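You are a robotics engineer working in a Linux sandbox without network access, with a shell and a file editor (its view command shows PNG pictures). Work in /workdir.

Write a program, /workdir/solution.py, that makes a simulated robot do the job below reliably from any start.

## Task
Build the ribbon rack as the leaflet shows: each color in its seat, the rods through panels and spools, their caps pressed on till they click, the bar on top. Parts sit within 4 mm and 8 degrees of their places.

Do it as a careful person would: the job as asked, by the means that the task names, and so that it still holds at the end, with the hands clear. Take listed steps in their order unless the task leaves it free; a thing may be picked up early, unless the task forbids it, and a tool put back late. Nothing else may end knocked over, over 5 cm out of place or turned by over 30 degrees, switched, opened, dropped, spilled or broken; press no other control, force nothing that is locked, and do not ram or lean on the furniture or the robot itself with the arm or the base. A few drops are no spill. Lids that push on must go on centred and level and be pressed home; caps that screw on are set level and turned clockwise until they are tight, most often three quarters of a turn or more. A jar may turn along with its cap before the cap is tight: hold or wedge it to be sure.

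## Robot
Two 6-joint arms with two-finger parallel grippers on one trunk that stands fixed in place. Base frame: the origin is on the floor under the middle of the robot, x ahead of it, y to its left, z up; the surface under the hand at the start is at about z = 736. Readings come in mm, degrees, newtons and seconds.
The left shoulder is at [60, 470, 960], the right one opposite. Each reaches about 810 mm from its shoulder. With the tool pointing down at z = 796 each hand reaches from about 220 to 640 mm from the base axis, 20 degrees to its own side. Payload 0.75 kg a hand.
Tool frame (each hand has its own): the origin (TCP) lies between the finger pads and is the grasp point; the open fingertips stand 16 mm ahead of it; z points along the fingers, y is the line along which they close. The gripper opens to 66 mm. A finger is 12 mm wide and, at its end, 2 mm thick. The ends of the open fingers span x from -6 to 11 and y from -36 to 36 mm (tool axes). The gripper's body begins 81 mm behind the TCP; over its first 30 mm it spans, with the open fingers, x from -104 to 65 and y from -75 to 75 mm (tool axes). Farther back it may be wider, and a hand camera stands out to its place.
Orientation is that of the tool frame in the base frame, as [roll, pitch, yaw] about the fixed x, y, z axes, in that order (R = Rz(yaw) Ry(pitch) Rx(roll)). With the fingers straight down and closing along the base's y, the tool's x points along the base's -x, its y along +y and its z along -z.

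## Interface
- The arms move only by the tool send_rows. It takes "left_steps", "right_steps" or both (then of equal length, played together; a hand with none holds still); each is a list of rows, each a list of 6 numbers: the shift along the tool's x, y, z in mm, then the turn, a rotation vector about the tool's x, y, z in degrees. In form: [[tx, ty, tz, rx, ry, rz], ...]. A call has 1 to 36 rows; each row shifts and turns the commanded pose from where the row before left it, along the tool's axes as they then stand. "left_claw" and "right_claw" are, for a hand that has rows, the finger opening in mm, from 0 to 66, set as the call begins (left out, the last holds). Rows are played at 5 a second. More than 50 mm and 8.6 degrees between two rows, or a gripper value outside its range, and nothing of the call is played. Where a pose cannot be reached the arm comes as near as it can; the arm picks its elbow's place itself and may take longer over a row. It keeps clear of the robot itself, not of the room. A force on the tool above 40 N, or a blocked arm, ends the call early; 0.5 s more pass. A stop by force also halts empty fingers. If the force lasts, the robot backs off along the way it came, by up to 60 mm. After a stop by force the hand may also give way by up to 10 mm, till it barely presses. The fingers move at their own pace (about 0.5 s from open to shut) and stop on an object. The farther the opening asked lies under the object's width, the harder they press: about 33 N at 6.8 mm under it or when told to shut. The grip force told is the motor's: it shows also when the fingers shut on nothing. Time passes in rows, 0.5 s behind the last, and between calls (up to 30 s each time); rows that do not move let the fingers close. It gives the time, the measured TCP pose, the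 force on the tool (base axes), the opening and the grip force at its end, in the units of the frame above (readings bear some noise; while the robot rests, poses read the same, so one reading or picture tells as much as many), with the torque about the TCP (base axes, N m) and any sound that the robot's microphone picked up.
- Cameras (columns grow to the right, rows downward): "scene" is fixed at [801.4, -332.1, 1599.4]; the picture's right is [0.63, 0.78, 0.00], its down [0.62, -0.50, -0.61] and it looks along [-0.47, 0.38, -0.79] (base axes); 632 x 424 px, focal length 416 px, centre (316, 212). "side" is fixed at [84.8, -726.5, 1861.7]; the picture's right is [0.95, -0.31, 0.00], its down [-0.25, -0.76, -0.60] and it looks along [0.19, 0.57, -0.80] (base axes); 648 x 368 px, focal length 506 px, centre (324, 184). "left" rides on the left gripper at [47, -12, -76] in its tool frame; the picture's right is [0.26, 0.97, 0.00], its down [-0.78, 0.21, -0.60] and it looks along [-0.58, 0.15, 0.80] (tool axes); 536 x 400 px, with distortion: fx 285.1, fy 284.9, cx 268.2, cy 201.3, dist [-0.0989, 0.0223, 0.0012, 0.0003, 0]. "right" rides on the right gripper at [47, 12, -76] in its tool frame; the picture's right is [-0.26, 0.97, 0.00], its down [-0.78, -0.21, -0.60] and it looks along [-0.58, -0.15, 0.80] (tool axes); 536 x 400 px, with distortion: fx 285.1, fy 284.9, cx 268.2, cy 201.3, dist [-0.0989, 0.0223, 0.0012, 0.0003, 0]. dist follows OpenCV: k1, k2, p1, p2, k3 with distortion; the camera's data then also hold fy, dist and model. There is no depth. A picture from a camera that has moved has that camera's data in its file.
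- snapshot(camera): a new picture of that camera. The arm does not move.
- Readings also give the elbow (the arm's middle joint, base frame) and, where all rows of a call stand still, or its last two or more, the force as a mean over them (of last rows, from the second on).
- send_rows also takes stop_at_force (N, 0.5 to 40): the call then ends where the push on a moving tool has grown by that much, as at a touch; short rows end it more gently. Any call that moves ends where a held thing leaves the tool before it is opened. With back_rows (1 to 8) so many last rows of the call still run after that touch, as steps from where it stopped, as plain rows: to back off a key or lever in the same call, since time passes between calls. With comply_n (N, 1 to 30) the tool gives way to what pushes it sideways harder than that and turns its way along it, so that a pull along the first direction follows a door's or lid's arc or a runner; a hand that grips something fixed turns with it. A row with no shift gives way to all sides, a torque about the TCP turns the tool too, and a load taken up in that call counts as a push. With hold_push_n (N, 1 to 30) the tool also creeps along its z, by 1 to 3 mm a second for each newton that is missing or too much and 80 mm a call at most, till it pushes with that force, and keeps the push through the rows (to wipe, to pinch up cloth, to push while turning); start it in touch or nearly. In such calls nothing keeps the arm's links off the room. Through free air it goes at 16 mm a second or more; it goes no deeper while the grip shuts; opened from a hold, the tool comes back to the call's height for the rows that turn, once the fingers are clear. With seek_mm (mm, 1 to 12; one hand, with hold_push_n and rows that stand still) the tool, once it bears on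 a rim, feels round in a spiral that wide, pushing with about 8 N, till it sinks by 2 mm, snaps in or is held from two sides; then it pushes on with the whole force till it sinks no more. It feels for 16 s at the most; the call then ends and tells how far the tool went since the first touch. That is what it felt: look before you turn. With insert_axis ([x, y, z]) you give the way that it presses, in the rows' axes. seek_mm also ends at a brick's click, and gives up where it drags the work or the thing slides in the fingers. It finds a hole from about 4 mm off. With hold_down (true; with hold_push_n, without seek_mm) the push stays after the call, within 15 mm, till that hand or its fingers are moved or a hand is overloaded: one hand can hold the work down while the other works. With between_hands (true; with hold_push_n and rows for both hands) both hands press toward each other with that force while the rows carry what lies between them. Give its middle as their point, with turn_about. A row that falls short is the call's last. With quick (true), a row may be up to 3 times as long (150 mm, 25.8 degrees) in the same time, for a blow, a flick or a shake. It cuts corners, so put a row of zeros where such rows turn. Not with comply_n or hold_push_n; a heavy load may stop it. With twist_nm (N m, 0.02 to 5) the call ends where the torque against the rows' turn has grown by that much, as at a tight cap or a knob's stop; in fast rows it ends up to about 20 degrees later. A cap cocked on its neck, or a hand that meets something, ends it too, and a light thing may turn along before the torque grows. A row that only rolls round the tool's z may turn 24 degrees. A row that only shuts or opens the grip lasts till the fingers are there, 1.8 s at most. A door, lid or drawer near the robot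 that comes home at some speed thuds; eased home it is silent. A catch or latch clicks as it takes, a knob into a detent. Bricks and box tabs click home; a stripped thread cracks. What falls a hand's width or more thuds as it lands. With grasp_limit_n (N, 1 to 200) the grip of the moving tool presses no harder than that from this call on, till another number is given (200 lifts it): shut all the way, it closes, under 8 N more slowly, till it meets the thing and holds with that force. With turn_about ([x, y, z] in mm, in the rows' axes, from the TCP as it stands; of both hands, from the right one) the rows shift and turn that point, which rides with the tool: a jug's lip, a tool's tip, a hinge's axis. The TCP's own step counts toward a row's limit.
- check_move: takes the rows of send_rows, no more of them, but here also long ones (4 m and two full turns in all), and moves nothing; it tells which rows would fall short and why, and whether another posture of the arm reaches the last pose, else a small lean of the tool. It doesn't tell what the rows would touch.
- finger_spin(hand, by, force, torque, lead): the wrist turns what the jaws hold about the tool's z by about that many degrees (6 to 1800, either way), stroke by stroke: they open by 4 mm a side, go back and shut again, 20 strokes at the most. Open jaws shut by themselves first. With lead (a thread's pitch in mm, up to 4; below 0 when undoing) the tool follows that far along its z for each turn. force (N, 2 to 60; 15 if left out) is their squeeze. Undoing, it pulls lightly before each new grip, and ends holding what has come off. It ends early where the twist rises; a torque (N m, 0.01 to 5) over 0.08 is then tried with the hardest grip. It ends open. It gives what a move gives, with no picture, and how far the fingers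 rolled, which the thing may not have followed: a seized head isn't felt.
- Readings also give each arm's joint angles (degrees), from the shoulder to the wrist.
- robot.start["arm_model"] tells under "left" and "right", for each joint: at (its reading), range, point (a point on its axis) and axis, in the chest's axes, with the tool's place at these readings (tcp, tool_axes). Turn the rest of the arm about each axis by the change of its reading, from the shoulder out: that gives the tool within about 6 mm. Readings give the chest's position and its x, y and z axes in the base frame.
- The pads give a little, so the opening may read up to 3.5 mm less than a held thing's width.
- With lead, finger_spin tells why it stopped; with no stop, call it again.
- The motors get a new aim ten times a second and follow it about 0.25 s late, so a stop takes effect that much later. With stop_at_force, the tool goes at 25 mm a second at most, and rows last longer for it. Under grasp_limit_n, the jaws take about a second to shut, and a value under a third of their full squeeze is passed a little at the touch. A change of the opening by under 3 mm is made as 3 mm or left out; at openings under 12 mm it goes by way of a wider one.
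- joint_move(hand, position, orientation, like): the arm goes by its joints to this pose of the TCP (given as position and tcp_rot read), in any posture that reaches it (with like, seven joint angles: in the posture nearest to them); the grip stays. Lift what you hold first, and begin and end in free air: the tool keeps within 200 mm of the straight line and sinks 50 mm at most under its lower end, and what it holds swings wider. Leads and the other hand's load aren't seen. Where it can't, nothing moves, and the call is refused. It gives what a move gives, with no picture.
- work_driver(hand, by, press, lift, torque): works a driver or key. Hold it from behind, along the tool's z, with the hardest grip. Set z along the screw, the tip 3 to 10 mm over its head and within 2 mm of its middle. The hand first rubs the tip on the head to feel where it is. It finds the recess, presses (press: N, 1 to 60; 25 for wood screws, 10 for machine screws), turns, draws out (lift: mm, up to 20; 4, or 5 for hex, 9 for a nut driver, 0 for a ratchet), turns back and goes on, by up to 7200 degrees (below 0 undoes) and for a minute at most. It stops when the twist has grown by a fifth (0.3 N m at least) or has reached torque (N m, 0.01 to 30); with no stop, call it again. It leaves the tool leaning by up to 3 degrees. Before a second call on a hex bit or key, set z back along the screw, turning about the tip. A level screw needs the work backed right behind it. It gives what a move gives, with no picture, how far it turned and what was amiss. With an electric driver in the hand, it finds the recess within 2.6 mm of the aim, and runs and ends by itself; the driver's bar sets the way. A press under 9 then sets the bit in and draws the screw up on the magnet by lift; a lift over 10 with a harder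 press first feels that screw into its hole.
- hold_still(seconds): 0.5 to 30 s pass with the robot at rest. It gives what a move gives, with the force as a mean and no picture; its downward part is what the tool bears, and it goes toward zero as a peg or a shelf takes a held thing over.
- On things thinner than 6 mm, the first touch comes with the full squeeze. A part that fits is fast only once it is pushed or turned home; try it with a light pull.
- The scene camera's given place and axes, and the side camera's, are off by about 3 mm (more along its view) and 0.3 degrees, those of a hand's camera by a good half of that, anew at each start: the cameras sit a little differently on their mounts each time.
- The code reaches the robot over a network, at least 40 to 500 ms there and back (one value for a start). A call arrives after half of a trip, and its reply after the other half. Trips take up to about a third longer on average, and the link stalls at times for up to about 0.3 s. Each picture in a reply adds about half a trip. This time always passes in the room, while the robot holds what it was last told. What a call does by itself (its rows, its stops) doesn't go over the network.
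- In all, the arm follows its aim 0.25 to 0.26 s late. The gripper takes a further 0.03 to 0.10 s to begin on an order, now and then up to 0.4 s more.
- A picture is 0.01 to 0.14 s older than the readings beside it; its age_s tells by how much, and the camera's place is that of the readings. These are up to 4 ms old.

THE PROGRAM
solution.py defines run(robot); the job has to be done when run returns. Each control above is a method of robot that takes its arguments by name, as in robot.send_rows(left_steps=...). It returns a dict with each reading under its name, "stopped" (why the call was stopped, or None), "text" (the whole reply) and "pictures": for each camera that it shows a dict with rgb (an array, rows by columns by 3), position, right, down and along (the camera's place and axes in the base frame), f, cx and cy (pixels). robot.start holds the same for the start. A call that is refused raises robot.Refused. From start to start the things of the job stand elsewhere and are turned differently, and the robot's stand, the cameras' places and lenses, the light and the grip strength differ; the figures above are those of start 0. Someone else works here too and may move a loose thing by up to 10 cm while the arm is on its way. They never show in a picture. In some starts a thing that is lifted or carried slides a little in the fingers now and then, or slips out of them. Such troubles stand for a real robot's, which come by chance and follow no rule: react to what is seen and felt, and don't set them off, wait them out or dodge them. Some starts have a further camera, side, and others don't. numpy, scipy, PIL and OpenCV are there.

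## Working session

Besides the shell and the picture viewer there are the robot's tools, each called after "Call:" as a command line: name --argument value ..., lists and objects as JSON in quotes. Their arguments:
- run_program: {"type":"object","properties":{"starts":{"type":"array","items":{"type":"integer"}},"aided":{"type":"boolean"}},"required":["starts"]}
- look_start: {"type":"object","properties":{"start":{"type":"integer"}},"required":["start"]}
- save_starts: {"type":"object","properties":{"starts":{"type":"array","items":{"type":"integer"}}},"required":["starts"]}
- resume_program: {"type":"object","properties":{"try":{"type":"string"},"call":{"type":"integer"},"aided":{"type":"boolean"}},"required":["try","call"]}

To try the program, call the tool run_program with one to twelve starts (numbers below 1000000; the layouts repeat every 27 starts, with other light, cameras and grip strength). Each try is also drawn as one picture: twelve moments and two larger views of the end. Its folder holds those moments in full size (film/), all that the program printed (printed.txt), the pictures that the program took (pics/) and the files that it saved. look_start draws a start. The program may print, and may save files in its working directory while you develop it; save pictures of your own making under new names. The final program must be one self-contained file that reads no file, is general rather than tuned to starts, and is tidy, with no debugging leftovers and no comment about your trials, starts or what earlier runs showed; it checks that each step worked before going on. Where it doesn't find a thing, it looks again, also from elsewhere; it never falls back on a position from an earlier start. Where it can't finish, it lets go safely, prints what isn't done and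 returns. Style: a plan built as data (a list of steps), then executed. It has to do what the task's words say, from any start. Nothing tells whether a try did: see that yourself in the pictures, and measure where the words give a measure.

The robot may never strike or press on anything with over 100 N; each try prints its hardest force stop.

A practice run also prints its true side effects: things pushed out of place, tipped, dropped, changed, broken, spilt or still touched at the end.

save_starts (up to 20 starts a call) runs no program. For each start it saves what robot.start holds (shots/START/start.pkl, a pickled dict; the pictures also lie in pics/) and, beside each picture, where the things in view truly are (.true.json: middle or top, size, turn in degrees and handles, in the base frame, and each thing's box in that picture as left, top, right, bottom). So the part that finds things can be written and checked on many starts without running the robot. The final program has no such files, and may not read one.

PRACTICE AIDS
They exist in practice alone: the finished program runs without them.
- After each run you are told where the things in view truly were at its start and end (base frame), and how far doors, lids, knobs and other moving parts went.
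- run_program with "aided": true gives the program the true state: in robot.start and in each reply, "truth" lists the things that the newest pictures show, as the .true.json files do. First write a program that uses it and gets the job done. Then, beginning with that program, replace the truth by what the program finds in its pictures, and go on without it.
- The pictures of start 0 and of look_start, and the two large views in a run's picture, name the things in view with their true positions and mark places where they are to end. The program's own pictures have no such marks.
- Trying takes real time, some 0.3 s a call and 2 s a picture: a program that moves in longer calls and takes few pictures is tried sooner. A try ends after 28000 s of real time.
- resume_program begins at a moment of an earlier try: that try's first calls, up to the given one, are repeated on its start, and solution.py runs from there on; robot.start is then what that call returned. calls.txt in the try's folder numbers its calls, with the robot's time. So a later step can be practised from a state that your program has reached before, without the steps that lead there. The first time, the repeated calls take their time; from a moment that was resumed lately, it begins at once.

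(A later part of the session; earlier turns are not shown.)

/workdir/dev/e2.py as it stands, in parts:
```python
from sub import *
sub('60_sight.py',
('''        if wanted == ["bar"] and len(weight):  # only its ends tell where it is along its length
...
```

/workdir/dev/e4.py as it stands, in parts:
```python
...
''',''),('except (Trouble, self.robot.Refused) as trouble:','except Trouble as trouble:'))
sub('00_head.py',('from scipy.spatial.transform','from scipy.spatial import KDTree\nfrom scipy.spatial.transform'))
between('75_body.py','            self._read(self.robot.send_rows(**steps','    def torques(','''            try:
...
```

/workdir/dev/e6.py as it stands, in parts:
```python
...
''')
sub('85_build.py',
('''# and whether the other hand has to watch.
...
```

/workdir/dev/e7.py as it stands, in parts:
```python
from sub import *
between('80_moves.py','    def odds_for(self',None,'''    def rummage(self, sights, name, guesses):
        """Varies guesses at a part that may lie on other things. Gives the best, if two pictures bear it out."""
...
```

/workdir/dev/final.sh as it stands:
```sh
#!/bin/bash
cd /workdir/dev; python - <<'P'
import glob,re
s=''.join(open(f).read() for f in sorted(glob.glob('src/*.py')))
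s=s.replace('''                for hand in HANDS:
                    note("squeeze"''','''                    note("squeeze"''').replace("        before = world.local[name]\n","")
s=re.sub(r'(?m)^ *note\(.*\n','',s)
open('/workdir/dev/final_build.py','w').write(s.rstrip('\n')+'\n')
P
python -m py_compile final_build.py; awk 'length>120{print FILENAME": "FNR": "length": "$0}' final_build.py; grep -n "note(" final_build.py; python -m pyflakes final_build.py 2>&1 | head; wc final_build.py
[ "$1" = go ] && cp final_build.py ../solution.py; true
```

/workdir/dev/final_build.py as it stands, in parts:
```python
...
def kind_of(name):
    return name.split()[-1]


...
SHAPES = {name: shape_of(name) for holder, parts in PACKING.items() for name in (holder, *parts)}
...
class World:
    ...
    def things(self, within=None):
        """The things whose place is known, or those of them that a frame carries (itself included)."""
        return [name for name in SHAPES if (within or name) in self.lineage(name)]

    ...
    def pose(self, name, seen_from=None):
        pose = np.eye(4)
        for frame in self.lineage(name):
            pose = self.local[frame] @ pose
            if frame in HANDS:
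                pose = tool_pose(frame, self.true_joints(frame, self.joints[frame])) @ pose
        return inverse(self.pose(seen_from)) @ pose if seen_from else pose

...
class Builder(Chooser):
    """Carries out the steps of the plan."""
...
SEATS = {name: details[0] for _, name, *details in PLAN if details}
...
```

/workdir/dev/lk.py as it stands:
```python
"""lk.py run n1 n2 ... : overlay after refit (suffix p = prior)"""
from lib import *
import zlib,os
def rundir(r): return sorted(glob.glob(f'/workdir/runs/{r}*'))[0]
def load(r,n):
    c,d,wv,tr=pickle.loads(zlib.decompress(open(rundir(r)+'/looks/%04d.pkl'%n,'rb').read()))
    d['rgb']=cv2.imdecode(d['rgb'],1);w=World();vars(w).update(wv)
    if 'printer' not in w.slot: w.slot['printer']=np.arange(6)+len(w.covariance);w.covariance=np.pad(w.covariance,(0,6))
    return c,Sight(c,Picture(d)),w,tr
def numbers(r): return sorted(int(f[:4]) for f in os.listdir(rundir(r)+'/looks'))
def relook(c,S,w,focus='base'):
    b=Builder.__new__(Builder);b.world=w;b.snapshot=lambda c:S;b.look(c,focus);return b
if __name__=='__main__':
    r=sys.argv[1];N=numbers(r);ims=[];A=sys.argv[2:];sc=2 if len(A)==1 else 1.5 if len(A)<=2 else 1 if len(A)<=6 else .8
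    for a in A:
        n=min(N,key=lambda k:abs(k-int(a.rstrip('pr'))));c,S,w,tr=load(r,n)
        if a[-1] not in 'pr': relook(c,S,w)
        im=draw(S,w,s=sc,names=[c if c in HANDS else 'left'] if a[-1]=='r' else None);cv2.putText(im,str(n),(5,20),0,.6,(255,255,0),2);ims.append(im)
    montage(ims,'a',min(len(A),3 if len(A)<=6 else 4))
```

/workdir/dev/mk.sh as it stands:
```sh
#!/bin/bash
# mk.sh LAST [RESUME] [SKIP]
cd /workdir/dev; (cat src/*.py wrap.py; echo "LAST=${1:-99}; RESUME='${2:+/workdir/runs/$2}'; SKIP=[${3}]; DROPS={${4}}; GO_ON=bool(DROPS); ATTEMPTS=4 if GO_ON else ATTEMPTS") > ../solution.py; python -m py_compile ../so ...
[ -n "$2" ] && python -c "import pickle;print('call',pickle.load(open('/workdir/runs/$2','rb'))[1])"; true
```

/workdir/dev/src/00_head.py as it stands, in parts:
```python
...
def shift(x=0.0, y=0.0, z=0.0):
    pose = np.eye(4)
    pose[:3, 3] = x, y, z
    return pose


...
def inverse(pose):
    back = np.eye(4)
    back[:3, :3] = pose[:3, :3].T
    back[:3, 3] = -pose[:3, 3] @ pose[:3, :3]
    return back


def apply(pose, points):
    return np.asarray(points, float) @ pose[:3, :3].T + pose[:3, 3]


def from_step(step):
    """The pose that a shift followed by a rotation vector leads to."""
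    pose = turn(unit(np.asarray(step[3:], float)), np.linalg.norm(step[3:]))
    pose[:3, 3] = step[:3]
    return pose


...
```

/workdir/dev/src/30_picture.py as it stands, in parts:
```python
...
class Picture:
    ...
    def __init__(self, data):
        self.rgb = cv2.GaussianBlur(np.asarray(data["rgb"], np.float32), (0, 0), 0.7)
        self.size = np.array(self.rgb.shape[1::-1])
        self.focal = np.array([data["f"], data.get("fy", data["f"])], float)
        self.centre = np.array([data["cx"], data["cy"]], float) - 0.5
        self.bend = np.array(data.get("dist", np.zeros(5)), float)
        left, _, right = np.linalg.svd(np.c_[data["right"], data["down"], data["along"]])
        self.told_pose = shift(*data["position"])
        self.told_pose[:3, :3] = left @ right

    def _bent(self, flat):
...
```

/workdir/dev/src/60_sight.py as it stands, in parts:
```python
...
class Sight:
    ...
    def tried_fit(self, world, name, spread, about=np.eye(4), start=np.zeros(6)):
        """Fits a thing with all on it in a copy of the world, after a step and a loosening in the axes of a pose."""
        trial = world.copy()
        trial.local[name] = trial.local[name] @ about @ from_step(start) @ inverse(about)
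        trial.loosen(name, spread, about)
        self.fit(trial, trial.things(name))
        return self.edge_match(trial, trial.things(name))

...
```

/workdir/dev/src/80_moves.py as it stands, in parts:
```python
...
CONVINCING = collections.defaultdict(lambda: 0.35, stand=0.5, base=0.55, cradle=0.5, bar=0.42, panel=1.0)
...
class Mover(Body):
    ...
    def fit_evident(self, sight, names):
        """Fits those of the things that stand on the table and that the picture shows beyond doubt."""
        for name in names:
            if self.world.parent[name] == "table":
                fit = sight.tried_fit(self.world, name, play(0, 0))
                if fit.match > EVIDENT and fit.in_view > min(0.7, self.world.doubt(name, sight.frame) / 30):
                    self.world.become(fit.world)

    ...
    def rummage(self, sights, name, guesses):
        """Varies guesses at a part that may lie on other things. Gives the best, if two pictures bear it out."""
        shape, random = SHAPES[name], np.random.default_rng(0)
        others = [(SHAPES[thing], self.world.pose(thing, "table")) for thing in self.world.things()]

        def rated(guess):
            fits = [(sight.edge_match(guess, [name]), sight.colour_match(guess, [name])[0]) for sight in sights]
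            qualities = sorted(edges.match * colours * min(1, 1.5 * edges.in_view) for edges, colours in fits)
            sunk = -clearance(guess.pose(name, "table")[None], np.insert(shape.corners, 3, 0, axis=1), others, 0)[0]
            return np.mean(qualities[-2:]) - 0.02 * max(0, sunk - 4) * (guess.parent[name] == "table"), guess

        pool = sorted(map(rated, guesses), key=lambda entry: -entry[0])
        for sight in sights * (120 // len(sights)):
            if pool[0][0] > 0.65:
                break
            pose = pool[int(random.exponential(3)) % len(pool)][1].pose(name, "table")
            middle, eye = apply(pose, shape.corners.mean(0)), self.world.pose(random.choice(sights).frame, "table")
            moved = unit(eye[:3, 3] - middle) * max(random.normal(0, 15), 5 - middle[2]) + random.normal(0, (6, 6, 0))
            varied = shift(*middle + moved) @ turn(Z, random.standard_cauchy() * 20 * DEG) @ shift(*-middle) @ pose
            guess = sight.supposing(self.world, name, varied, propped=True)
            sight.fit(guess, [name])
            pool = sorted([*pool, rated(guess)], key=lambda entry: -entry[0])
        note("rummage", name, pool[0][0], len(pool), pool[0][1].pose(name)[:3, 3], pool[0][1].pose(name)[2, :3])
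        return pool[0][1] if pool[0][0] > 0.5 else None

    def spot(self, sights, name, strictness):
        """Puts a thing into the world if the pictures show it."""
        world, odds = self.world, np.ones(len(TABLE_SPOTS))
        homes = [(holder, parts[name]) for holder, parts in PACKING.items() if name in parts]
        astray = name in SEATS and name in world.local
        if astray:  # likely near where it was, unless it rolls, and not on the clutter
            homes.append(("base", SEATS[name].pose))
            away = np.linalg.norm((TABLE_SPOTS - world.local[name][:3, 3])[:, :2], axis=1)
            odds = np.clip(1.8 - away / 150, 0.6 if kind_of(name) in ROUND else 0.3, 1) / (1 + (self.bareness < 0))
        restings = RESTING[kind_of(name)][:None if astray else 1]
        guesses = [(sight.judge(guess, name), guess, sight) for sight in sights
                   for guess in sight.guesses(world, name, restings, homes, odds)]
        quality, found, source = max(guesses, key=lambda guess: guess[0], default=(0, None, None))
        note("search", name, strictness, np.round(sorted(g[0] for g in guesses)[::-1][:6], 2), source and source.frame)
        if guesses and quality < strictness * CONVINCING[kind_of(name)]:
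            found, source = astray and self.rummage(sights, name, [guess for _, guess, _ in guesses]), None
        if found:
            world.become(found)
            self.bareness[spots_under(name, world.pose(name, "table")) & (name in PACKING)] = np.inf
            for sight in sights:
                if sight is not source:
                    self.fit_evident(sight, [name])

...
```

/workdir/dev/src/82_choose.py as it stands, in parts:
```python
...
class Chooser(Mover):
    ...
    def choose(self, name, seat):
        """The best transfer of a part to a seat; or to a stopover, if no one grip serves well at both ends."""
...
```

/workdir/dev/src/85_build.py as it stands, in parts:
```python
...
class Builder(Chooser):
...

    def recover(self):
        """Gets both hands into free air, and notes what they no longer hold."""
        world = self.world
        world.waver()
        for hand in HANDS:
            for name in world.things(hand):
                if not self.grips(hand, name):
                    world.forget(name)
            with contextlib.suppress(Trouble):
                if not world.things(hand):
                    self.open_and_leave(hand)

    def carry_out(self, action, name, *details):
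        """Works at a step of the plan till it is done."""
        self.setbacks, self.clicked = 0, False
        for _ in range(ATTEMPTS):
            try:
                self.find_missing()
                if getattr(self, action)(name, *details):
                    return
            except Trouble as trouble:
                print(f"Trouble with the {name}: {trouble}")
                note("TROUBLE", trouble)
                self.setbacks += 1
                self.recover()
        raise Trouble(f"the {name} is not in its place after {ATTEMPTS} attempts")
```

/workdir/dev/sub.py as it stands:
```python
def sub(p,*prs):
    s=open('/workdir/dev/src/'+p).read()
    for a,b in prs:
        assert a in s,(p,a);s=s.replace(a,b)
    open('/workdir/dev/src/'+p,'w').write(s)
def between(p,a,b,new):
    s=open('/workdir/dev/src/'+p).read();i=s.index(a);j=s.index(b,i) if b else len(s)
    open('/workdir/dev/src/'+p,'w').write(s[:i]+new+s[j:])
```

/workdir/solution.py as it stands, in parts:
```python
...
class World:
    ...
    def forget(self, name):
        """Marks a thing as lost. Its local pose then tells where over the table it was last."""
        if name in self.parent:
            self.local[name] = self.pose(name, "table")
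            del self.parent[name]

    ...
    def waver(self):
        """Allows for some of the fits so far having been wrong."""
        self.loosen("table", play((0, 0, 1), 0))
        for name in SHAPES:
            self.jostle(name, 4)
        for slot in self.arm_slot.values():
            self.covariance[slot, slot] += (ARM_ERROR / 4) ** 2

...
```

```bash
cd /workdir/runs/046_start56 && awk -F'[][]' '$2>=377 && $2<=490' log.txt | grep -v "mv l" | cut -c1-200 | sed -e 's/  */ /g' | awk -F'[][]' '$2<=403 || $2>=439'
```

```text
[377] pursue second panel [0.7 0.7 2. ] 0.68 [-0.62 0.72 0.43 0.51 0.82 0.12]
[377] pursue stand [0.96 0.96] 0.43 [ 0.23 0.06 -0.21 0.02 -0.08 -0.11]
[377] in hand [-0.61 0.71 0.43 0.51 0.82 0.13]
[378] mv r [468.6 4.9 866.4] dq [ 9.97 20.65 -41.83 4.42 21.69 -6.9 ] short [-0.17 -0.11 0.49 -0.06 -0.31 -0. ] F [1.4, 0.3, 2.0] w 9.00
[378] watch [ 0 35 190] 0.55
[380] pursue base [0.72 0.72] 0.78 [-0.93 0.21 -0.99 0.18 0.14 -0.01]
[380] pursue second panel [0.59 0.59 2. ] 0.72 [-1.29 -0.13 0.74 -0.73 0.44 -0.67]
[381] pursue second panel [0.86 0.86 0. ] 0.68 [ 0.63 0.04 0.02 0.13 -0.57 0.45]
[381] pursue base [0.74 0.74] 0.38 [-0.77 -0.6 0.42 -0.15 0.25 -0.09]
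[382] mv r [469.8 1.1 828. ] dq [-0.13 1.13 4.8 -1.18 -6. 2.26] short [ 0.11 -0.28 0.09 0. -0.3 0.06] F [0.7, 1.4, 1.4] w 9.00
[383] pursue base [0.7 0.7] 0.77 [ 0.1 -0.05 -0.01 0.03 0.01 0.03]
[383] pursue second panel [0.59 0.59 2. ] 0.54 [ 0.15 -0.19 0.04 -0.03 -0.03 -0. ]
[384] pursue second panel [0.85 0.85 0. ] 0.68 [ 0.02 0.13 0.01 0.06 -0.06 0.01]
[384] pursue base [0.59 0.59] 0.26 [-0.35 -0.69 -0.1 0.13 0.09 0.08]
[385] mv r [470. 2.3 825.2] dq [ 0.19 -0.08 0.84 -0.31 -1.37 0.54] short [ 0.01 -0.02 0.01 0.19 -0.08 -0.26] F [0.7, 0.2, 1.9] w 9.00
[385] align [0.87 0.48 0.12] [ 0.77 0.48 -0.08]
[386] mv r [470.1 2.9 824.5] dq [ 0.01 -0.01 -0.02 0.19 -0.06 -0.27] short [ 0.13 -0.24 0.4 -0.4 -0.24 0.43] F [-0.5, -0.5, 1.0] w 9.00
[386] align [0.16 0.05 0.92] [ 0.12 0.05 -0.78]
[387] mv r [470.7 4.1 821.7] dq [ 0.13 0.44 0.76 -0.61 -1.19 0.86] short [ 0.09 0.27 0.41 -0.31 -0.25 0.46] F [-0.8, -0.9, 4.3] w 9.00
[388] pursue base [0.65 0.65] 0.77 [ 0.12 -0.05 -0.03 0.02 0. 0.01]
[388] pursue second panel [0.62 0.62 2. ] 0.46 [ 0.04 -0.45 -0.23 0.03 -0.06 0.03]
[389] pursue second panel [0.89 0.89 0. ] 0.65 [ 0.13 0.22 0.02 -0.02 -0.12 -0.05]
[389] pursue base [0.64 0.64] 0.26 [ 0.15 -0.37 0.09 -0.11 0.04 -0.02]
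[389] stage 9 [-1.47 1.1 13.78] [0.22 0.03 0.14]
[389] CAUGHT second panel 13.78 [-1.48 1.15 13.78] [-0.74 0.58 0. ]
[390] mv r [469.5 3.6 829.4] dq [-0.06 -0.93 0.18 0.32 0.86 -0.32] short [-0.01 0.05 -0.15 -0.07 0.34 -0.02] F [8.0, 12.5, -3.9] w 9.00
[391] mv r [469.6 2.7 828.7] dq [-0.01 -0.03 -0.23 -0.04 0.5 -0.09] short [-0.01 -0.27 0.14 0.06 -0.05 0.11] F [-2.5, -4.4, 1.3] w 9.00
[392] pursue base [0.7 0.7] 0.77 [ 0.04 -0.01 -0.01 0.01 0. 0.01]
[392] pursue second panel [0.6 0.6 2. ] 0.53 [ 0.34 -0.31 0.2 -0.06 -0.11 -0. ]
[393] pursue second panel [0.92 0.92 0. ] 0.68 [ 0.1 0.12 -0.04 0.04 -0.13 0.05]
[393] pursue base [0.62 0.62] 0.28 [-0.17 -0.33 -0.09 0.05 -0.01 0.01]
[394] mv r [469.2 0.2 824.4] dq [ 0.05 -0.23 1.19 -0.21 -1.23 0.75] short [ 0.12 0.05 -0.23 -0.02 -0.13 -0.05] F [-3.0, -6.7, 1.1] w 9.00
[394] align [2.32 0.23 0.98] [ 2.23 -0.23 -0.9 ]
[395] mv r [469.4 3.2 827.1] dq [ 0.12 0.07 -0.25 -0.02 -0.12 -0.06] short [ 0.02 0.24 -0.16 -0.12 0.38 0.04] F [1.3, 0.6, 2.3] w 9.00
[395] align [1.58 0.61 1.83] [-1.52 0.61 1.76]
[396] mv r [470. 1.6 827.5] dq [ 0.02 0.24 -0.17 -0.12 0.39 0.04] short [ 0.1 0.5 -0.65 0.18 0.58 -0.36] F [0.8, 0.8, 2.7] w 9.00
[396] align [0.27 1.4 2.31] [0.19 1.39 2.16]
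[397] mv r [468.7 2.8 825.7] dq [ 0.1 0.5 -0.66 0.18 0.59 -0.36] short [-0.05 0.03 -0. -0.02 0.07 -0.26] F [-1.7, -1.5, 1.8] w 9.00
[397] align [0.97 0.21 0.39] [-0.9 -0.21 0.37]
[398] mv r [468.5 1.1 824. ] dq [-0.05 0.04 -0.02 -0.02 0.08 -0.27] short [ 0.09 -0.1 0.05 -0.32 -0.28 0.54] F [-3.7, -6.9, 0.9] w 9.00
[398] align [1.44 1.1 1.49] [ 1.35 -1.1 -1.3 ]
[399] mv r [469. 4.2 826. ] dq [ 0.09 -0.09 0.04 -0.32 -0.28 0.53] short [-0.13 -0.18 0.44 0.07 -0.03 -0.17] F [1.0, 1.2, 1.7] w 9.00
[399] align [2.28 0.39 0.84] [-2.27 0.39 0.75]
[400] mv r [469.8 5.1 821.4] dq [-0.13 0.5 0.8 -0.15 -0.99 0.26] short [-0.16 0.33 0.05 0.37 0.46 0.06] F [2.6, 6.3, 9.2] w 9.00
[401] pursue base [0.66 0.66] 0.77 [-0.1 0.08 -0.02 0.01 0. -0.03]
[401] pursue second panel [0.57 0.57 2. ] 0.46 [ 0.06 -0.43 -0.23 -0.1 -0.03 0.03]
[402] pursue second panel [0.89 0.89 0. ] 0.65 [ 0.17 0.15 0.02 -0. -0.19 -0.11]
[402] pursue base [0.66 0.66] 0.27 [ 0.36 -0.71 -0.34 0.01 -0.11 0.02]
[402] stage 9 [-2.64 1. 13.67] [0.55 0.25 0.38]
[402] CAUGHT second panel 13.67 [-2.71 1.15 13.68] [-1.34 1.03 0. ]
[403] mv r [471.8 5.3 832.4] dq [-0.17 -0.68 -0.41 0.59 1.57 -0.55] short [0.04 0.04 0.33 0.08 0.5 0.05] F [6.0, 10.1, -3.8] w 9.00
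[439] mv r [469.7 1.6 827.9] dq [ 0.05 -0.3 -1.06 0.13 1.9 -0.37] short [ 0.08 0.37 -1.07 0.24 1.01 -0.27] F [2.2, 3.2, -5.1] w 9.00
[440] mv r [469.7 2.7 830.2] dq [ 0.09 0.25 -1.16 0.28 1.2 -0.37] short [ 0.03 -0.21 0.29 -0.03 -0.17 0.23] F [-0.6, -0.5, 1.8] w 9.00
[441] pursue base [0.68 0.68] 0.77 [0. 0.02 0. 0.01 0. 0.02]
[441] pursue second panel [0.65 0.65 2. ] 0.54 [-0.16 -0.37 -0.17 -0.05 0.06 -0.01]
[442] pursue second panel [0.87 0.87 0. ] 0.67 [ 0.09 0.14 -0.24 -0.01 0.01 0.07]
[442] pursue base [0.62 0.62] 0.30 [ 0.06 0.05 -0.35 0.02 -0.03 0.04]
[443] mv r [468.1 3.8 827.5] dq [ 0.16 -0.1 0.9 -0.38 -0.8 0.64] short [-0.1 -0.24 0.5 0.13 -0.29 -0.06] F [1.2, 1.6, 1.6] w 9.00
[443] align [1.72 0.5 1.66] [-1.5 0.21 1.64]
[444] mv r [468.3 2. 826.9] dq [-0.1 -0.23 0.49 0.13 -0.29 -0.06] short [ 0.03 0.03 -0.11 0.11 -0.01 -0.06] F [-1.3, -2.2, 2.1] w 9.00
[444] align [0.59 0.44 1.08] [0.35 0.14 1.05]
[445] mv r [468.6 3.4 820.3] dq [-0.04 0.81 0.25 -0.05 -0.99 0.49] short [-0.03 0.15 0.23 -0.03 -0.09 0.29] F [-0.4, -1.5, 3.3] w 9.00
[446] pursue base [0.67 0.67] 0.77 [-0.01 0.02 0. 0.01 0. -0. ]
[446] pursue second panel [0.66 0.66 2. ] 0.44 [ 0.04 -0.51 -0.51 0. 0.01 0.03]
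[447] pursue second panel [0.44 0.44 2. ] 0.64 [-0.2 0.24 -1.71 0.08 0.17 -0.12]
[447] pursue base [0.65 0.65] 0.26 [-0.26 -0.48 0.07 0.04 0.05 0.02]
[447] stage 9 [-0.78 -0.45 9.95] [0.27 0.23 0.17]
[448] mv r [469. 1.8 814.1] dq [ 0.01 0.59 0.24 -0.08 -0.38 0.38] short [ 0.1 0.44 -0.72 0.21 0.74 -0.22] F [-5.0, -7.0, 1.5] w 9.00
[449] pursue base [0.69 0.69] 0.77 [ 0.07 -0.07 0. 0. 0. -0.02]
[449] pursue second panel [0 0 0] 0 [ 0.09 1.03 -5.95 0. 0. -0. ]
[450] pursue second panel [0.54 0.54 2. ] 0.46 [ 0.08 0.99 -5.96 -0.11 -0.38 -0.55]
[450] pursue base [0.64 0.64] 0.23 [ 0. -0.23 -0. -0.02 0.03 0.07]
[451] mv r [469.1 2.1 852.9] dq [ 0. -2.9 -2.06 1.06 4.6 -2.13] short [ 0.1 -0.11 0.27 -0.44 -0.17 0.47] F [0.4, 0.2, -4.8] w 9.00
[451] TROUBLE the second panel has slid in the fingers
[454] choice 0.51 right base [75.5 0. 18.6] lean 0.00
[455] mv r [456.9 12.6 908.3] dq [ 1.97 -3.32 -3.78 -1.14 5.77 -5.11] short [-0.1 0.02 -0.09 0.05 -0.16 -0.31] F [0.6, 0.1, 2.1] w 9.00
[455] watch [ 0 45 160] 0.49
[457] pursue base [0.67 0.67] 0.67 [-0.5 -0.14 0.12 0.22 0.01 -0.28]
[457] pursue second panel [0.07 0.58 6. ] 0.64 [ 5.46 28.11 -8.6 10.31 -0.19 0.18]
[458] pursue second panel [0 0 0] 0 [ 106.33 242.54 -471.99 -0. 0. -0. ]
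[458] pursue base [0.67 0.67] 0.38 [ 0.64 0.41 2.43 0.05 -0.02 -0.36]
[459] mv r [457.8 13.5 905.7] dq [ 0. 0. 0. -0. -0. 0.] short [-0. -0.04 -0.3 0.29 0.52 -0.1 ] F [4.3, 5.4, 1.1] w 9.00
[459] TROUBLE the second panel has slid in the fingers
[462] choice 4.21 right stand [50. 0. 18.4] lean 0.00
[463] mv r [ 423.6 -110.4 1039.3] dq [ -5.94 -23.68 14.34 6.24 18.23 -13.59] short [ 0.06 -0.24 0.98 0.35 -0.55 0.01] F [6.4, 8.9, 2.4] w 9.00
[463] watch [ 0 45 190] 0.61
[465] pursue stand [0.86 0.86] 0.65 [-1.47 0.71 0.07 0.06 0.06 -0.04]
[465] pursue second panel [ 0. 0. 21.] 0.69 [ 104.74 237.59 -459.55 0. 0. -0. ]
[466] pursue second panel [0 0 0] 0 [ 104.72 237.58 -459.53 0. -0. -0. ]
[466] pursue stand [0.92 0.92] 0.18 [ 2.21 1.18 -0.01 0.09 -0.18 -0.26]
[467] mv r [ 422.7 -99.7 1016.5] dq [ 0.31 -0.31 5.14 0.28 -6.8 1. ] short [-0.11 -0.28 0.52 -0.13 -0.53 0.2 ] F [7.2, 7.4, 1.4] w 9.00
[468] pursue stand [0.89 0.89] 0.65 [ 0.03 0.04 -0.25 -0.01 -0.03 0.03]
[468] pursue second panel [ 0. 0. 21.] 0.78 [ 104.9 237.82 -460.09 0. 0. 0. ]
[469] pursue second panel [0 0 0] 0 [ 104.92 237.83 -460.11 -0. 0. -0. ]
[469] pursue stand [0.94 0.94] 0.17 [-0.13 -0.71 0.18 -0.08 -0.01 -0.07]
[470] mv r [ 425.2 -98.6 1009.2] dq [-0.01 -0.19 1.24 -0.17 -1.71 0.42] short [ 0.03 -0.3 0.07 -0.05 0.12 -0.18] F [0.4, 1.3, 2.1] w 9.00
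[470] align [ 91.21 188.68 409.52] [ -66.61 -138.76 395.79]
[471] mv r [ 424.5 -99.8 1010.1] dq [ 0.03 -0.3 0.07 -0.05 0.11 -0.19] short [ 0.05 -0.09 -0.09 -0.04 -0.06 -0.09] F [1.0, 2.8, 1.7] w 9.00
[471] align [ 90.79 189.41 411.89] [ -66.2 -139.49 398.08]
[472] mv r [ 425.9 -98.8 1009. ] dq [ 0.05 -0.09 -0.09 -0.04 -0.06 -0.09] short [ 0.07 -0.28 -0.03 0.06 0.3 0.11] F [3.4, 1.7, 2.7] w 9.00
[472] align [ 90.18 186.21 408.49] [ -65.74 -136.47 395.02]
[473] mv r [ 425.5 -99.2 1008.8] dq [-0. 0. 0. 0. 0. -0.] short [-0. 0.02 -0.06 0. -0.08 0. ] F [-0.6, -0.1, -1.0] w 9.00
[473] TROUBLE something is in the right hand's way
[476] choice 4.34 right stand [50. 0. 18.4] lean 0.00
[477] mv r [ 413.6 -112. 1050.3] dq [ 0.06 0.23 -8.44 0.18 12.6 -1.13] short [-0.08 0.16 0.02 -0.15 0.01 -0.13] F [-4.5, -7.6, -3.8] w 9.00
[477] watch [ 0 45 190] 0.61
[479] pursue stand [0.89 0.89] 0.57 [ 0.34 -0.43 -0.02 -0.02 -0.01 -0.01]
[479] pursue second panel [0 0 0] 0 [ 104.87 237.77 -460. 0. 0. -0. ]
[480] pursue second panel [0 0 0] 0 [ 104.88 237.78 -460.04 0. 0. -0. ]
[480] pursue stand [0.87 0.87] 0.26 [-0.17 0.28 0.1 0. 0.05 -0.2 ]
[481] mv r [ 422.6 -102.2 1014.3] dq [ -0.16 -0.62 8.09 -0.22 -11.54 0.91] short [-0.06 0.17 -0.7 0.27 0.29 -0.19] F [7.7, 9.0, 1.3] w 9.00
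[482] pursue stand [0.88 0.88] 0.57 [ 0.31 0.23 -0.28 0.02 -0.02 0.01]
[482] pursue second panel [0 0 0] 0 [ 104.84 237.76 -460.03 0. 0. -0. ]
[483] pursue second panel [0 0 0] 0 [ 104.85 237.76 -460.04 0. 0. -0. ]
[483] pursue stand [0.93 0.93] 0.17 [ 0.96 -0.36 0.28 -0.06 -0.14 -0.12]
[484] mv r [ 425.3 -98.6 1011.9] dq [-0.06 0.38 -0.25 0.24 -0.55 -0.02] short [-0.05 -0.19 0.32 0.15 -0.01 -0.02] F [0.4, 1.9, 2.0] w 9.00
[484] align [ 91.29 188.22 415.79] [ -66.82 -138.45 402.53]
[485] mv r [ 425.7 -100. 1013.7] dq [-0.05 -0.19 0.32 0.15 -0.01 -0.02] short [ 0.15 0.02 0.36 -0.05 -0.18 0.08] F [1.1, 0.5, 2.0] w 9.00
[485] align [ 90.68 187.73 420.07] [ -66.12 -137.86 406.61]
[486] mv r [ 423.8 -98.7 1012.8] dq [ 0.15 0.02 0.36 -0.05 -0.19 0.08] short [-0.08 -0.05 0.33 -0.13 -0.28 -0.02] F [1.0, 0.4, 2.4] w 9.00
[486] align [ 92.88 192.8 419.03] [ -68.34 -142.94 405.31]
[487] mv r [ 423.4 -99.2 1011.5] dq [ 0. 0. 0. 0. 0. -0.] short [ 0.01 0.01 -0.24 -0.04 0.06 -0.1 ] F [0.6, -0.4, -0.9] w 9.00
[487] TROUBLE something is in the right hand's way
[490] FAILED the second panel is not in its place after 4 attempts
[490] STEP 13 set_in ['first rod'] real 1164 t 881.20
[490] choice 1.54 left base [-80.5 36. 41.4] lean 34.00
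```

```bash
cd /workdir/dev && export OMP_NUM_THREADS=1 OPENBLAS_NUM_THREADS=1 && python - <<'E'
from lk import *
for n in [k for k in numbers('046') if 377<=k<=457][::3]:
    w=load('046',n)[2];R=w.local['second panel'][:3,:3];print(n,'%.1e'%np.abs(R@R.T-np.eye(3)).max(),end='; ')
print()
print({k:'%.0e'%np.abs(v[:3,:3]@v[:3,:3].T-np.eye(3)).max() for k,v in w.local.items()})
E
PYTHONPATH=. python - <<'E'
from sub import *
sub('00_head.py',('''def apply(pose, points):''','''def rigid(pose):
    """The nearest pose whose axes are truly square."""
    left, _, right = np.linalg.svd(pose[:3, :3])
    square = shift(*pose[:3, 3])
    square[:3, :3] = left @ right
    return square


def apply(pose, points):'''))
sub('30_picture.py',('''        left, _, right = np.linalg.svd(np.c_[data["right"], data["down"], data["along"]])
        self.told_pose = shift(*data["position"])
        self.told_pose[:3, :3] = left @ right
''','''        self.told_pose = rigid(np.c_[data["right"], data["down"], data["along"], data["position"]])
'''))
sub('60_sight.py',("trial.local[name] = trial.local[name] @ about @ from_step(start) @ inverse(about)","trial.local[name] = rigid(trial.local[name] @ about @ from_step(start) @ inverse(about))"))
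E
cd ../runs; for d in 031_* 034_*; do echo -n "$d: "; grep -E "CAUGHT|seated" $d/log.txt | awk '{ if ($2=="CAUGHT") c++; else { k=($3=="bar")?"bar":$4; if (k!="spool"||c>0) printf "%s%d ", substr(k,1,1), c; c=0 } }'; echo; done
```

```text
377 1.1e-16; 383 5.1e-15; 389 1.3e-13; 401 3.4e-12; 406 9.3e-11; 413 2.5e-09; 419 6.8e-08; 429 1.8e-06; 434 4.9e-05; 441 1.3e-03; 447 3.7e-02; 457 3.9e-01; 
{'table': '0e+00', 'left': '4e-17', 'right': '1e-16', 'teal spool': '4e-15', 'yellow spool': '2e-15', 'black spool': '2e-15', 'red spool': '5e-15', 'purple spool': '9e-15', 'green spool': '1e-15', 'brown spool': '3e-15', 'orange spool': '5e-15', 'pink spool': '8e-15', 'blue spool': '2e-15', 'first panel': '2e-15', 'second panel': '4e-01', 'first cap': '3e-15', 'second cap': '8e-15', 'first rod': '1e-14', 'second rod': '4e-15', 'left camera': '3e-15', 'right camera': '7e-15', 'scene camera': '4e-15', 'side camera': '3e-15', 'second tray': '3e-15', 'base': '7e-16', 'cradle': '2e-15', 'first tray': '3e-15', 'bar': '2e-15', 'printer': '7e-15', 'stand': '4e-15'}
031_start29: p3 p1 r0 r0 b2 
031_start39: p0 p0 r1 r0 b0 
031_start40: p1 p0 r0 r0 b0 
031_start41: p0 p0 p0 r0 r0 r0 c0 b0 
031_start43: [0 p0 
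031_start44: s1 p0 p1 p0 r0 r0 b1 
031_start45: s1 p0 p1 p0 r0 r0 
031_start46: s1 s1 p0 p0 p0 r0 r0 b1 b0 
031_start47: s1 p0 p1 p0 r0 r0 b0 
031_start48: p0 p1 p1 r0 r1 c0 b1 
031_start49: p0 p1 p0 r0 r1 b0 
031_start84: b0 [0 s3 p0 p1 r0 r0 b0 
034_start51: s1 p0 p0 p1 r1 r0 b1 
034_start52: p3 p0 p1 r0 r0 b0 
034_start53: s1 p1 p0 r0 r0 b0 b0 
034_start55: s1 p0 p1 p0 r0 r0 c0 b0 
034_start56: p1 p1 p0 r0 r0 b0 
034_start57: [0 p1 p0 r0 r1 b0 
034_start58: p4 p0 r0 r0 b0 
034_start59: p0 p0 p0 r0 r0 b0 
034_start60: p0 p2 p0 r0 r0 b0 
034_start61: p0 p1 p0 r0 r0 b0 
034_start62: p0 p0 p2 r0 r0 b0 b0 
034_start63: p0 p0 p0 r0 r1 c0 
```

```bash
cd /workdir/runs/046_start56 && awk -F'[][]' '$2>=529 && $2<=560' log.txt | grep -E "DROP|TROUBLE|search|rummage|choice" | cut -c1-200; ls looks | awk '$1>"0530" && $1<"0560"' | tr '\n' ' '; cd /workdir/dev;  export OMP_NUM_THREADS=1 OPENBLAS_NUM_THREADS=1 && python lk.py 046 544r 580p
```

```text
[530] DROP second rod [434.08 400.13 804.46]
[532] TROUBLE dropped for a test
[544] search second rod 1 [0.42 0.39 0.39 0.38 0.25 0.21] left camera
[544] choice inf left base [-80.5 -36.   41.4] lean 18.00
[544] TROUBLE the second rod is out of reach
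[550] choice inf left base [-80.5 -36.   41.4] lean 18.00
[550] TROUBLE the second rod is out of reach
[556] choice inf left base [-80.5 -36.   41.4] lean 18.00
[556] TROUBLE the second rod is out of reach
0541.pkl 0542.pkl 0543.pkl 0544.pkl 
```

View /workdir/v/a.png

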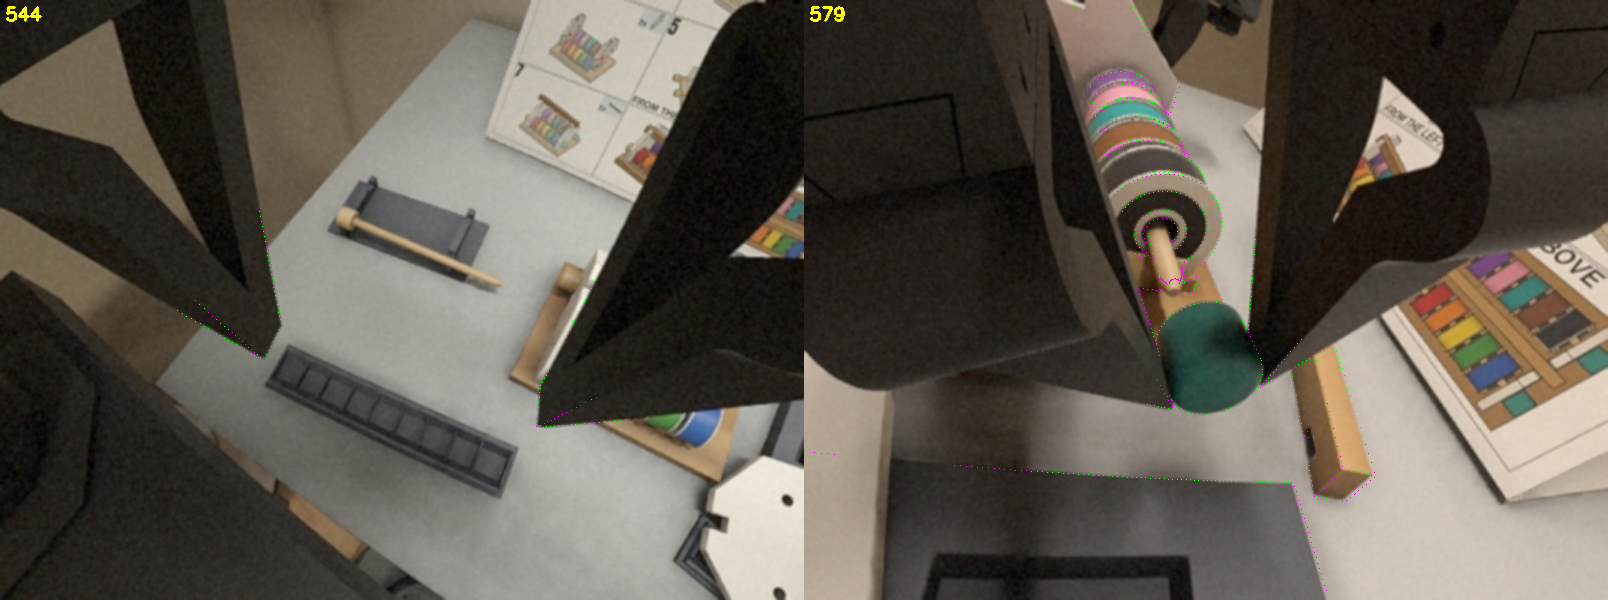

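```bash
cd /workdir/dev;  export OMP_NUM_THREADS=1 OPENBLAS_NUM_THREADS=1; PYTHONPATH=. python - <<'E'
from sub import *
sub('80_moves.py',('''        if guesses and quality < strictness * CONVINCING[kind_of(name)]:
            found, source = astray and self.rummage(sights, name, [guess for _, guess, _ in guesses]), None
        if found:
''','''        confirmed = astray and guesses and self.rummage(sights, name, [guess for _, guess, _ in guesses])
        if confirmed:
            found, source = confirmed, None
        if confirmed or quality > strictness * CONVINCING[kind_of(name)]:
'''))
E
cat > t_h.py <<'E'
from lk import *
import pickle
for r,last,name,key,ck in (('046',544,'second rod','rod',10),('046',276,'blue spool','blue rib',10),('041',559,'bar','tie bar',11),('043',461,'bar','tie bar',17),('044',507,'bar','tie bar',17)):
    N=[n for n in numbers(r) if last-4<n<=last];L=[load(r,n) for n in N]
    c=pickle.load(open(rundir(r)+'/ck%02d.pkl'%ck,'rb'))
    b=Builder.__new__(Builder);vars(b).update(c[4]);b.world=w=L[-1][2]
    S=[l[1] for l in L];t=time.time()
    for s in S: b.fit_evident(s,w.things())
    b.spot(S,name,1)
    C=SHAPES[name].corners
    print(name,w.parent.get(name),apply(w.pose(name),(C.min(0)+C.max(0))/2),{tuple(t['centre']) for l in L for t in l[3] if key in t['name'] and 'cap' not in t['name']},time.time()-t)
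    if name in w.parent: print(b.choose(name,SEATS[name])[:2])
E
python t_h.py
```

```text
search second rod 1 [0.42 0.39 0.39 0.37 0.26 0.21] left camera
rummage second rod 0.42848513279245604 148 [448.36 397.28 749.85] [0.03 0.01 1.  ]
second rod table [461.16 322.26 738.86] {(443.0, 320.0, 758.0), (496.0, 86.0, 769.0)} 15.070391654968262
(np.float64(inf), 'left')
search blue spool 1 [0.61 0.56 0.56 0.46 0.46 0.43] right camera
rummage blue spool 0.6698223636873974 30 [ 368.17 -216.23  755.22] [0. 0. 1.]
blue spool table [ 367.99 -216.12  755.19] {(366.0, -216.0, 754.0)} 8.734965562820435
(np.float64(0.9184259735959993), 'right')
search bar 1 [0.66 0.66 0.6  0.6  0.41 0.39] left camera
rummage bar 0.6510699765468304 45 [374.33 380.71 747.16] [-0.02  0.01  1.  ]
bar table [374.18 380.07 755.57] {(371.0, 384.0, 756.0)} 9.980312585830688
(np.float64(0.4142609485795055), 'left')
search bar 1 [0.62 0.61 0.6  0.58 0.58 0.55] left camera
rummage bar 0.6097306787465081 141 [529.24 250.88 742.69] [0.   1.   0.03]
bar table [520.67 251.13 742.79] {(517.0, 252.0, 741.0)} 17.361047744750977
(np.float64(inf), 'left')
search bar 1 [0.74 0.7  0.66 0.65 0.61 0.55] scene camera
rummage bar 0.6925305459602118 16 [597.24 -25.11 747.19] [0. 1. 0.]
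bar table [606.26 -25.77 747.14] {(602.0, -29.0, 745.0)} 7.712653875350952
(np.float64(inf), 'left')
```

```bash
cd /workdir/dev;  export OMP_NUM_THREADS=1 OPENBLAS_NUM_THREADS=1; PYTHONPATH=. python - <<'E'
from sub import *
sub('80_moves.py',('''        confirmed = astray and guesses and self.rummage(sights, name, [guess for _, guess, _ in guesses])
        if confirmed:
            found, source = confirmed, None
        if confirmed or quality > strictness * CONVINCING[kind_of(name)]:
''','''        rating = 0
        if astray and guesses:
            (rating, found), source = self.rummage(sights, name, [guess for _, guess, _ in guesses]), None
        if rating > 0.5 or quality > strictness * CONVINCING[kind_of(name)]:
'''),
("        return pool[0][1] if pool[0][0] > 0.5 else None\n","        return pool[0]\n"),
('''Gives the best, if two pictures bear it out."""''','''Gives the best, after its rating in two pictures."""'''))
E
sed -i "s/,('046',276.*)):/,):/" t_h.py; python t_h.py; ./final.sh
```

```text
search second rod 1 [0.42 0.39 0.39 0.37 0.26 0.21] left camera
rummage second rod 0.42848513279245604 148 [448.36 397.28 749.85] [0.03 0.01 1.  ]
second rod table [451.98 320.07 756.73] {(443.0, 320.0, 758.0), (496.0, 86.0, 769.0)} 14.187041997909546
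(np.float64(30.202947549370023), 'left')
python3.13: No module named pyflakes
  2060  12798 109235 final_build.py
```

```bash
cd /workdir/dev;  PYTHONPATH=. python - <<'E'
from sub import *
sub('85_build.py',('''    def recover(self):
        """Gets both hands into free air, and notes what they no longer hold."""
        world = self.world
        world.waver()
''','''    def recover(self, part):
        """Gets both hands into free air. What they no longer hold, or a part on the table, is to be found anew."""
        world = self.world
        world.waver()
        if world.parent.get(part) == "table":
            world.forget(part)
'''),("self.recover()","self.recover(name)"))
E
./final.sh; ./mk.sh 99; tail -1 ../solution.py
```

```text
python3.13: No module named pyflakes
  2062  12813 109357 final_build.py
LAST=99; RESUME=''; SKIP=[]; DROPS={}; GO_ON=bool(DROPS); ATTEMPTS=4 if GO_ON else ATTEMPTS
```

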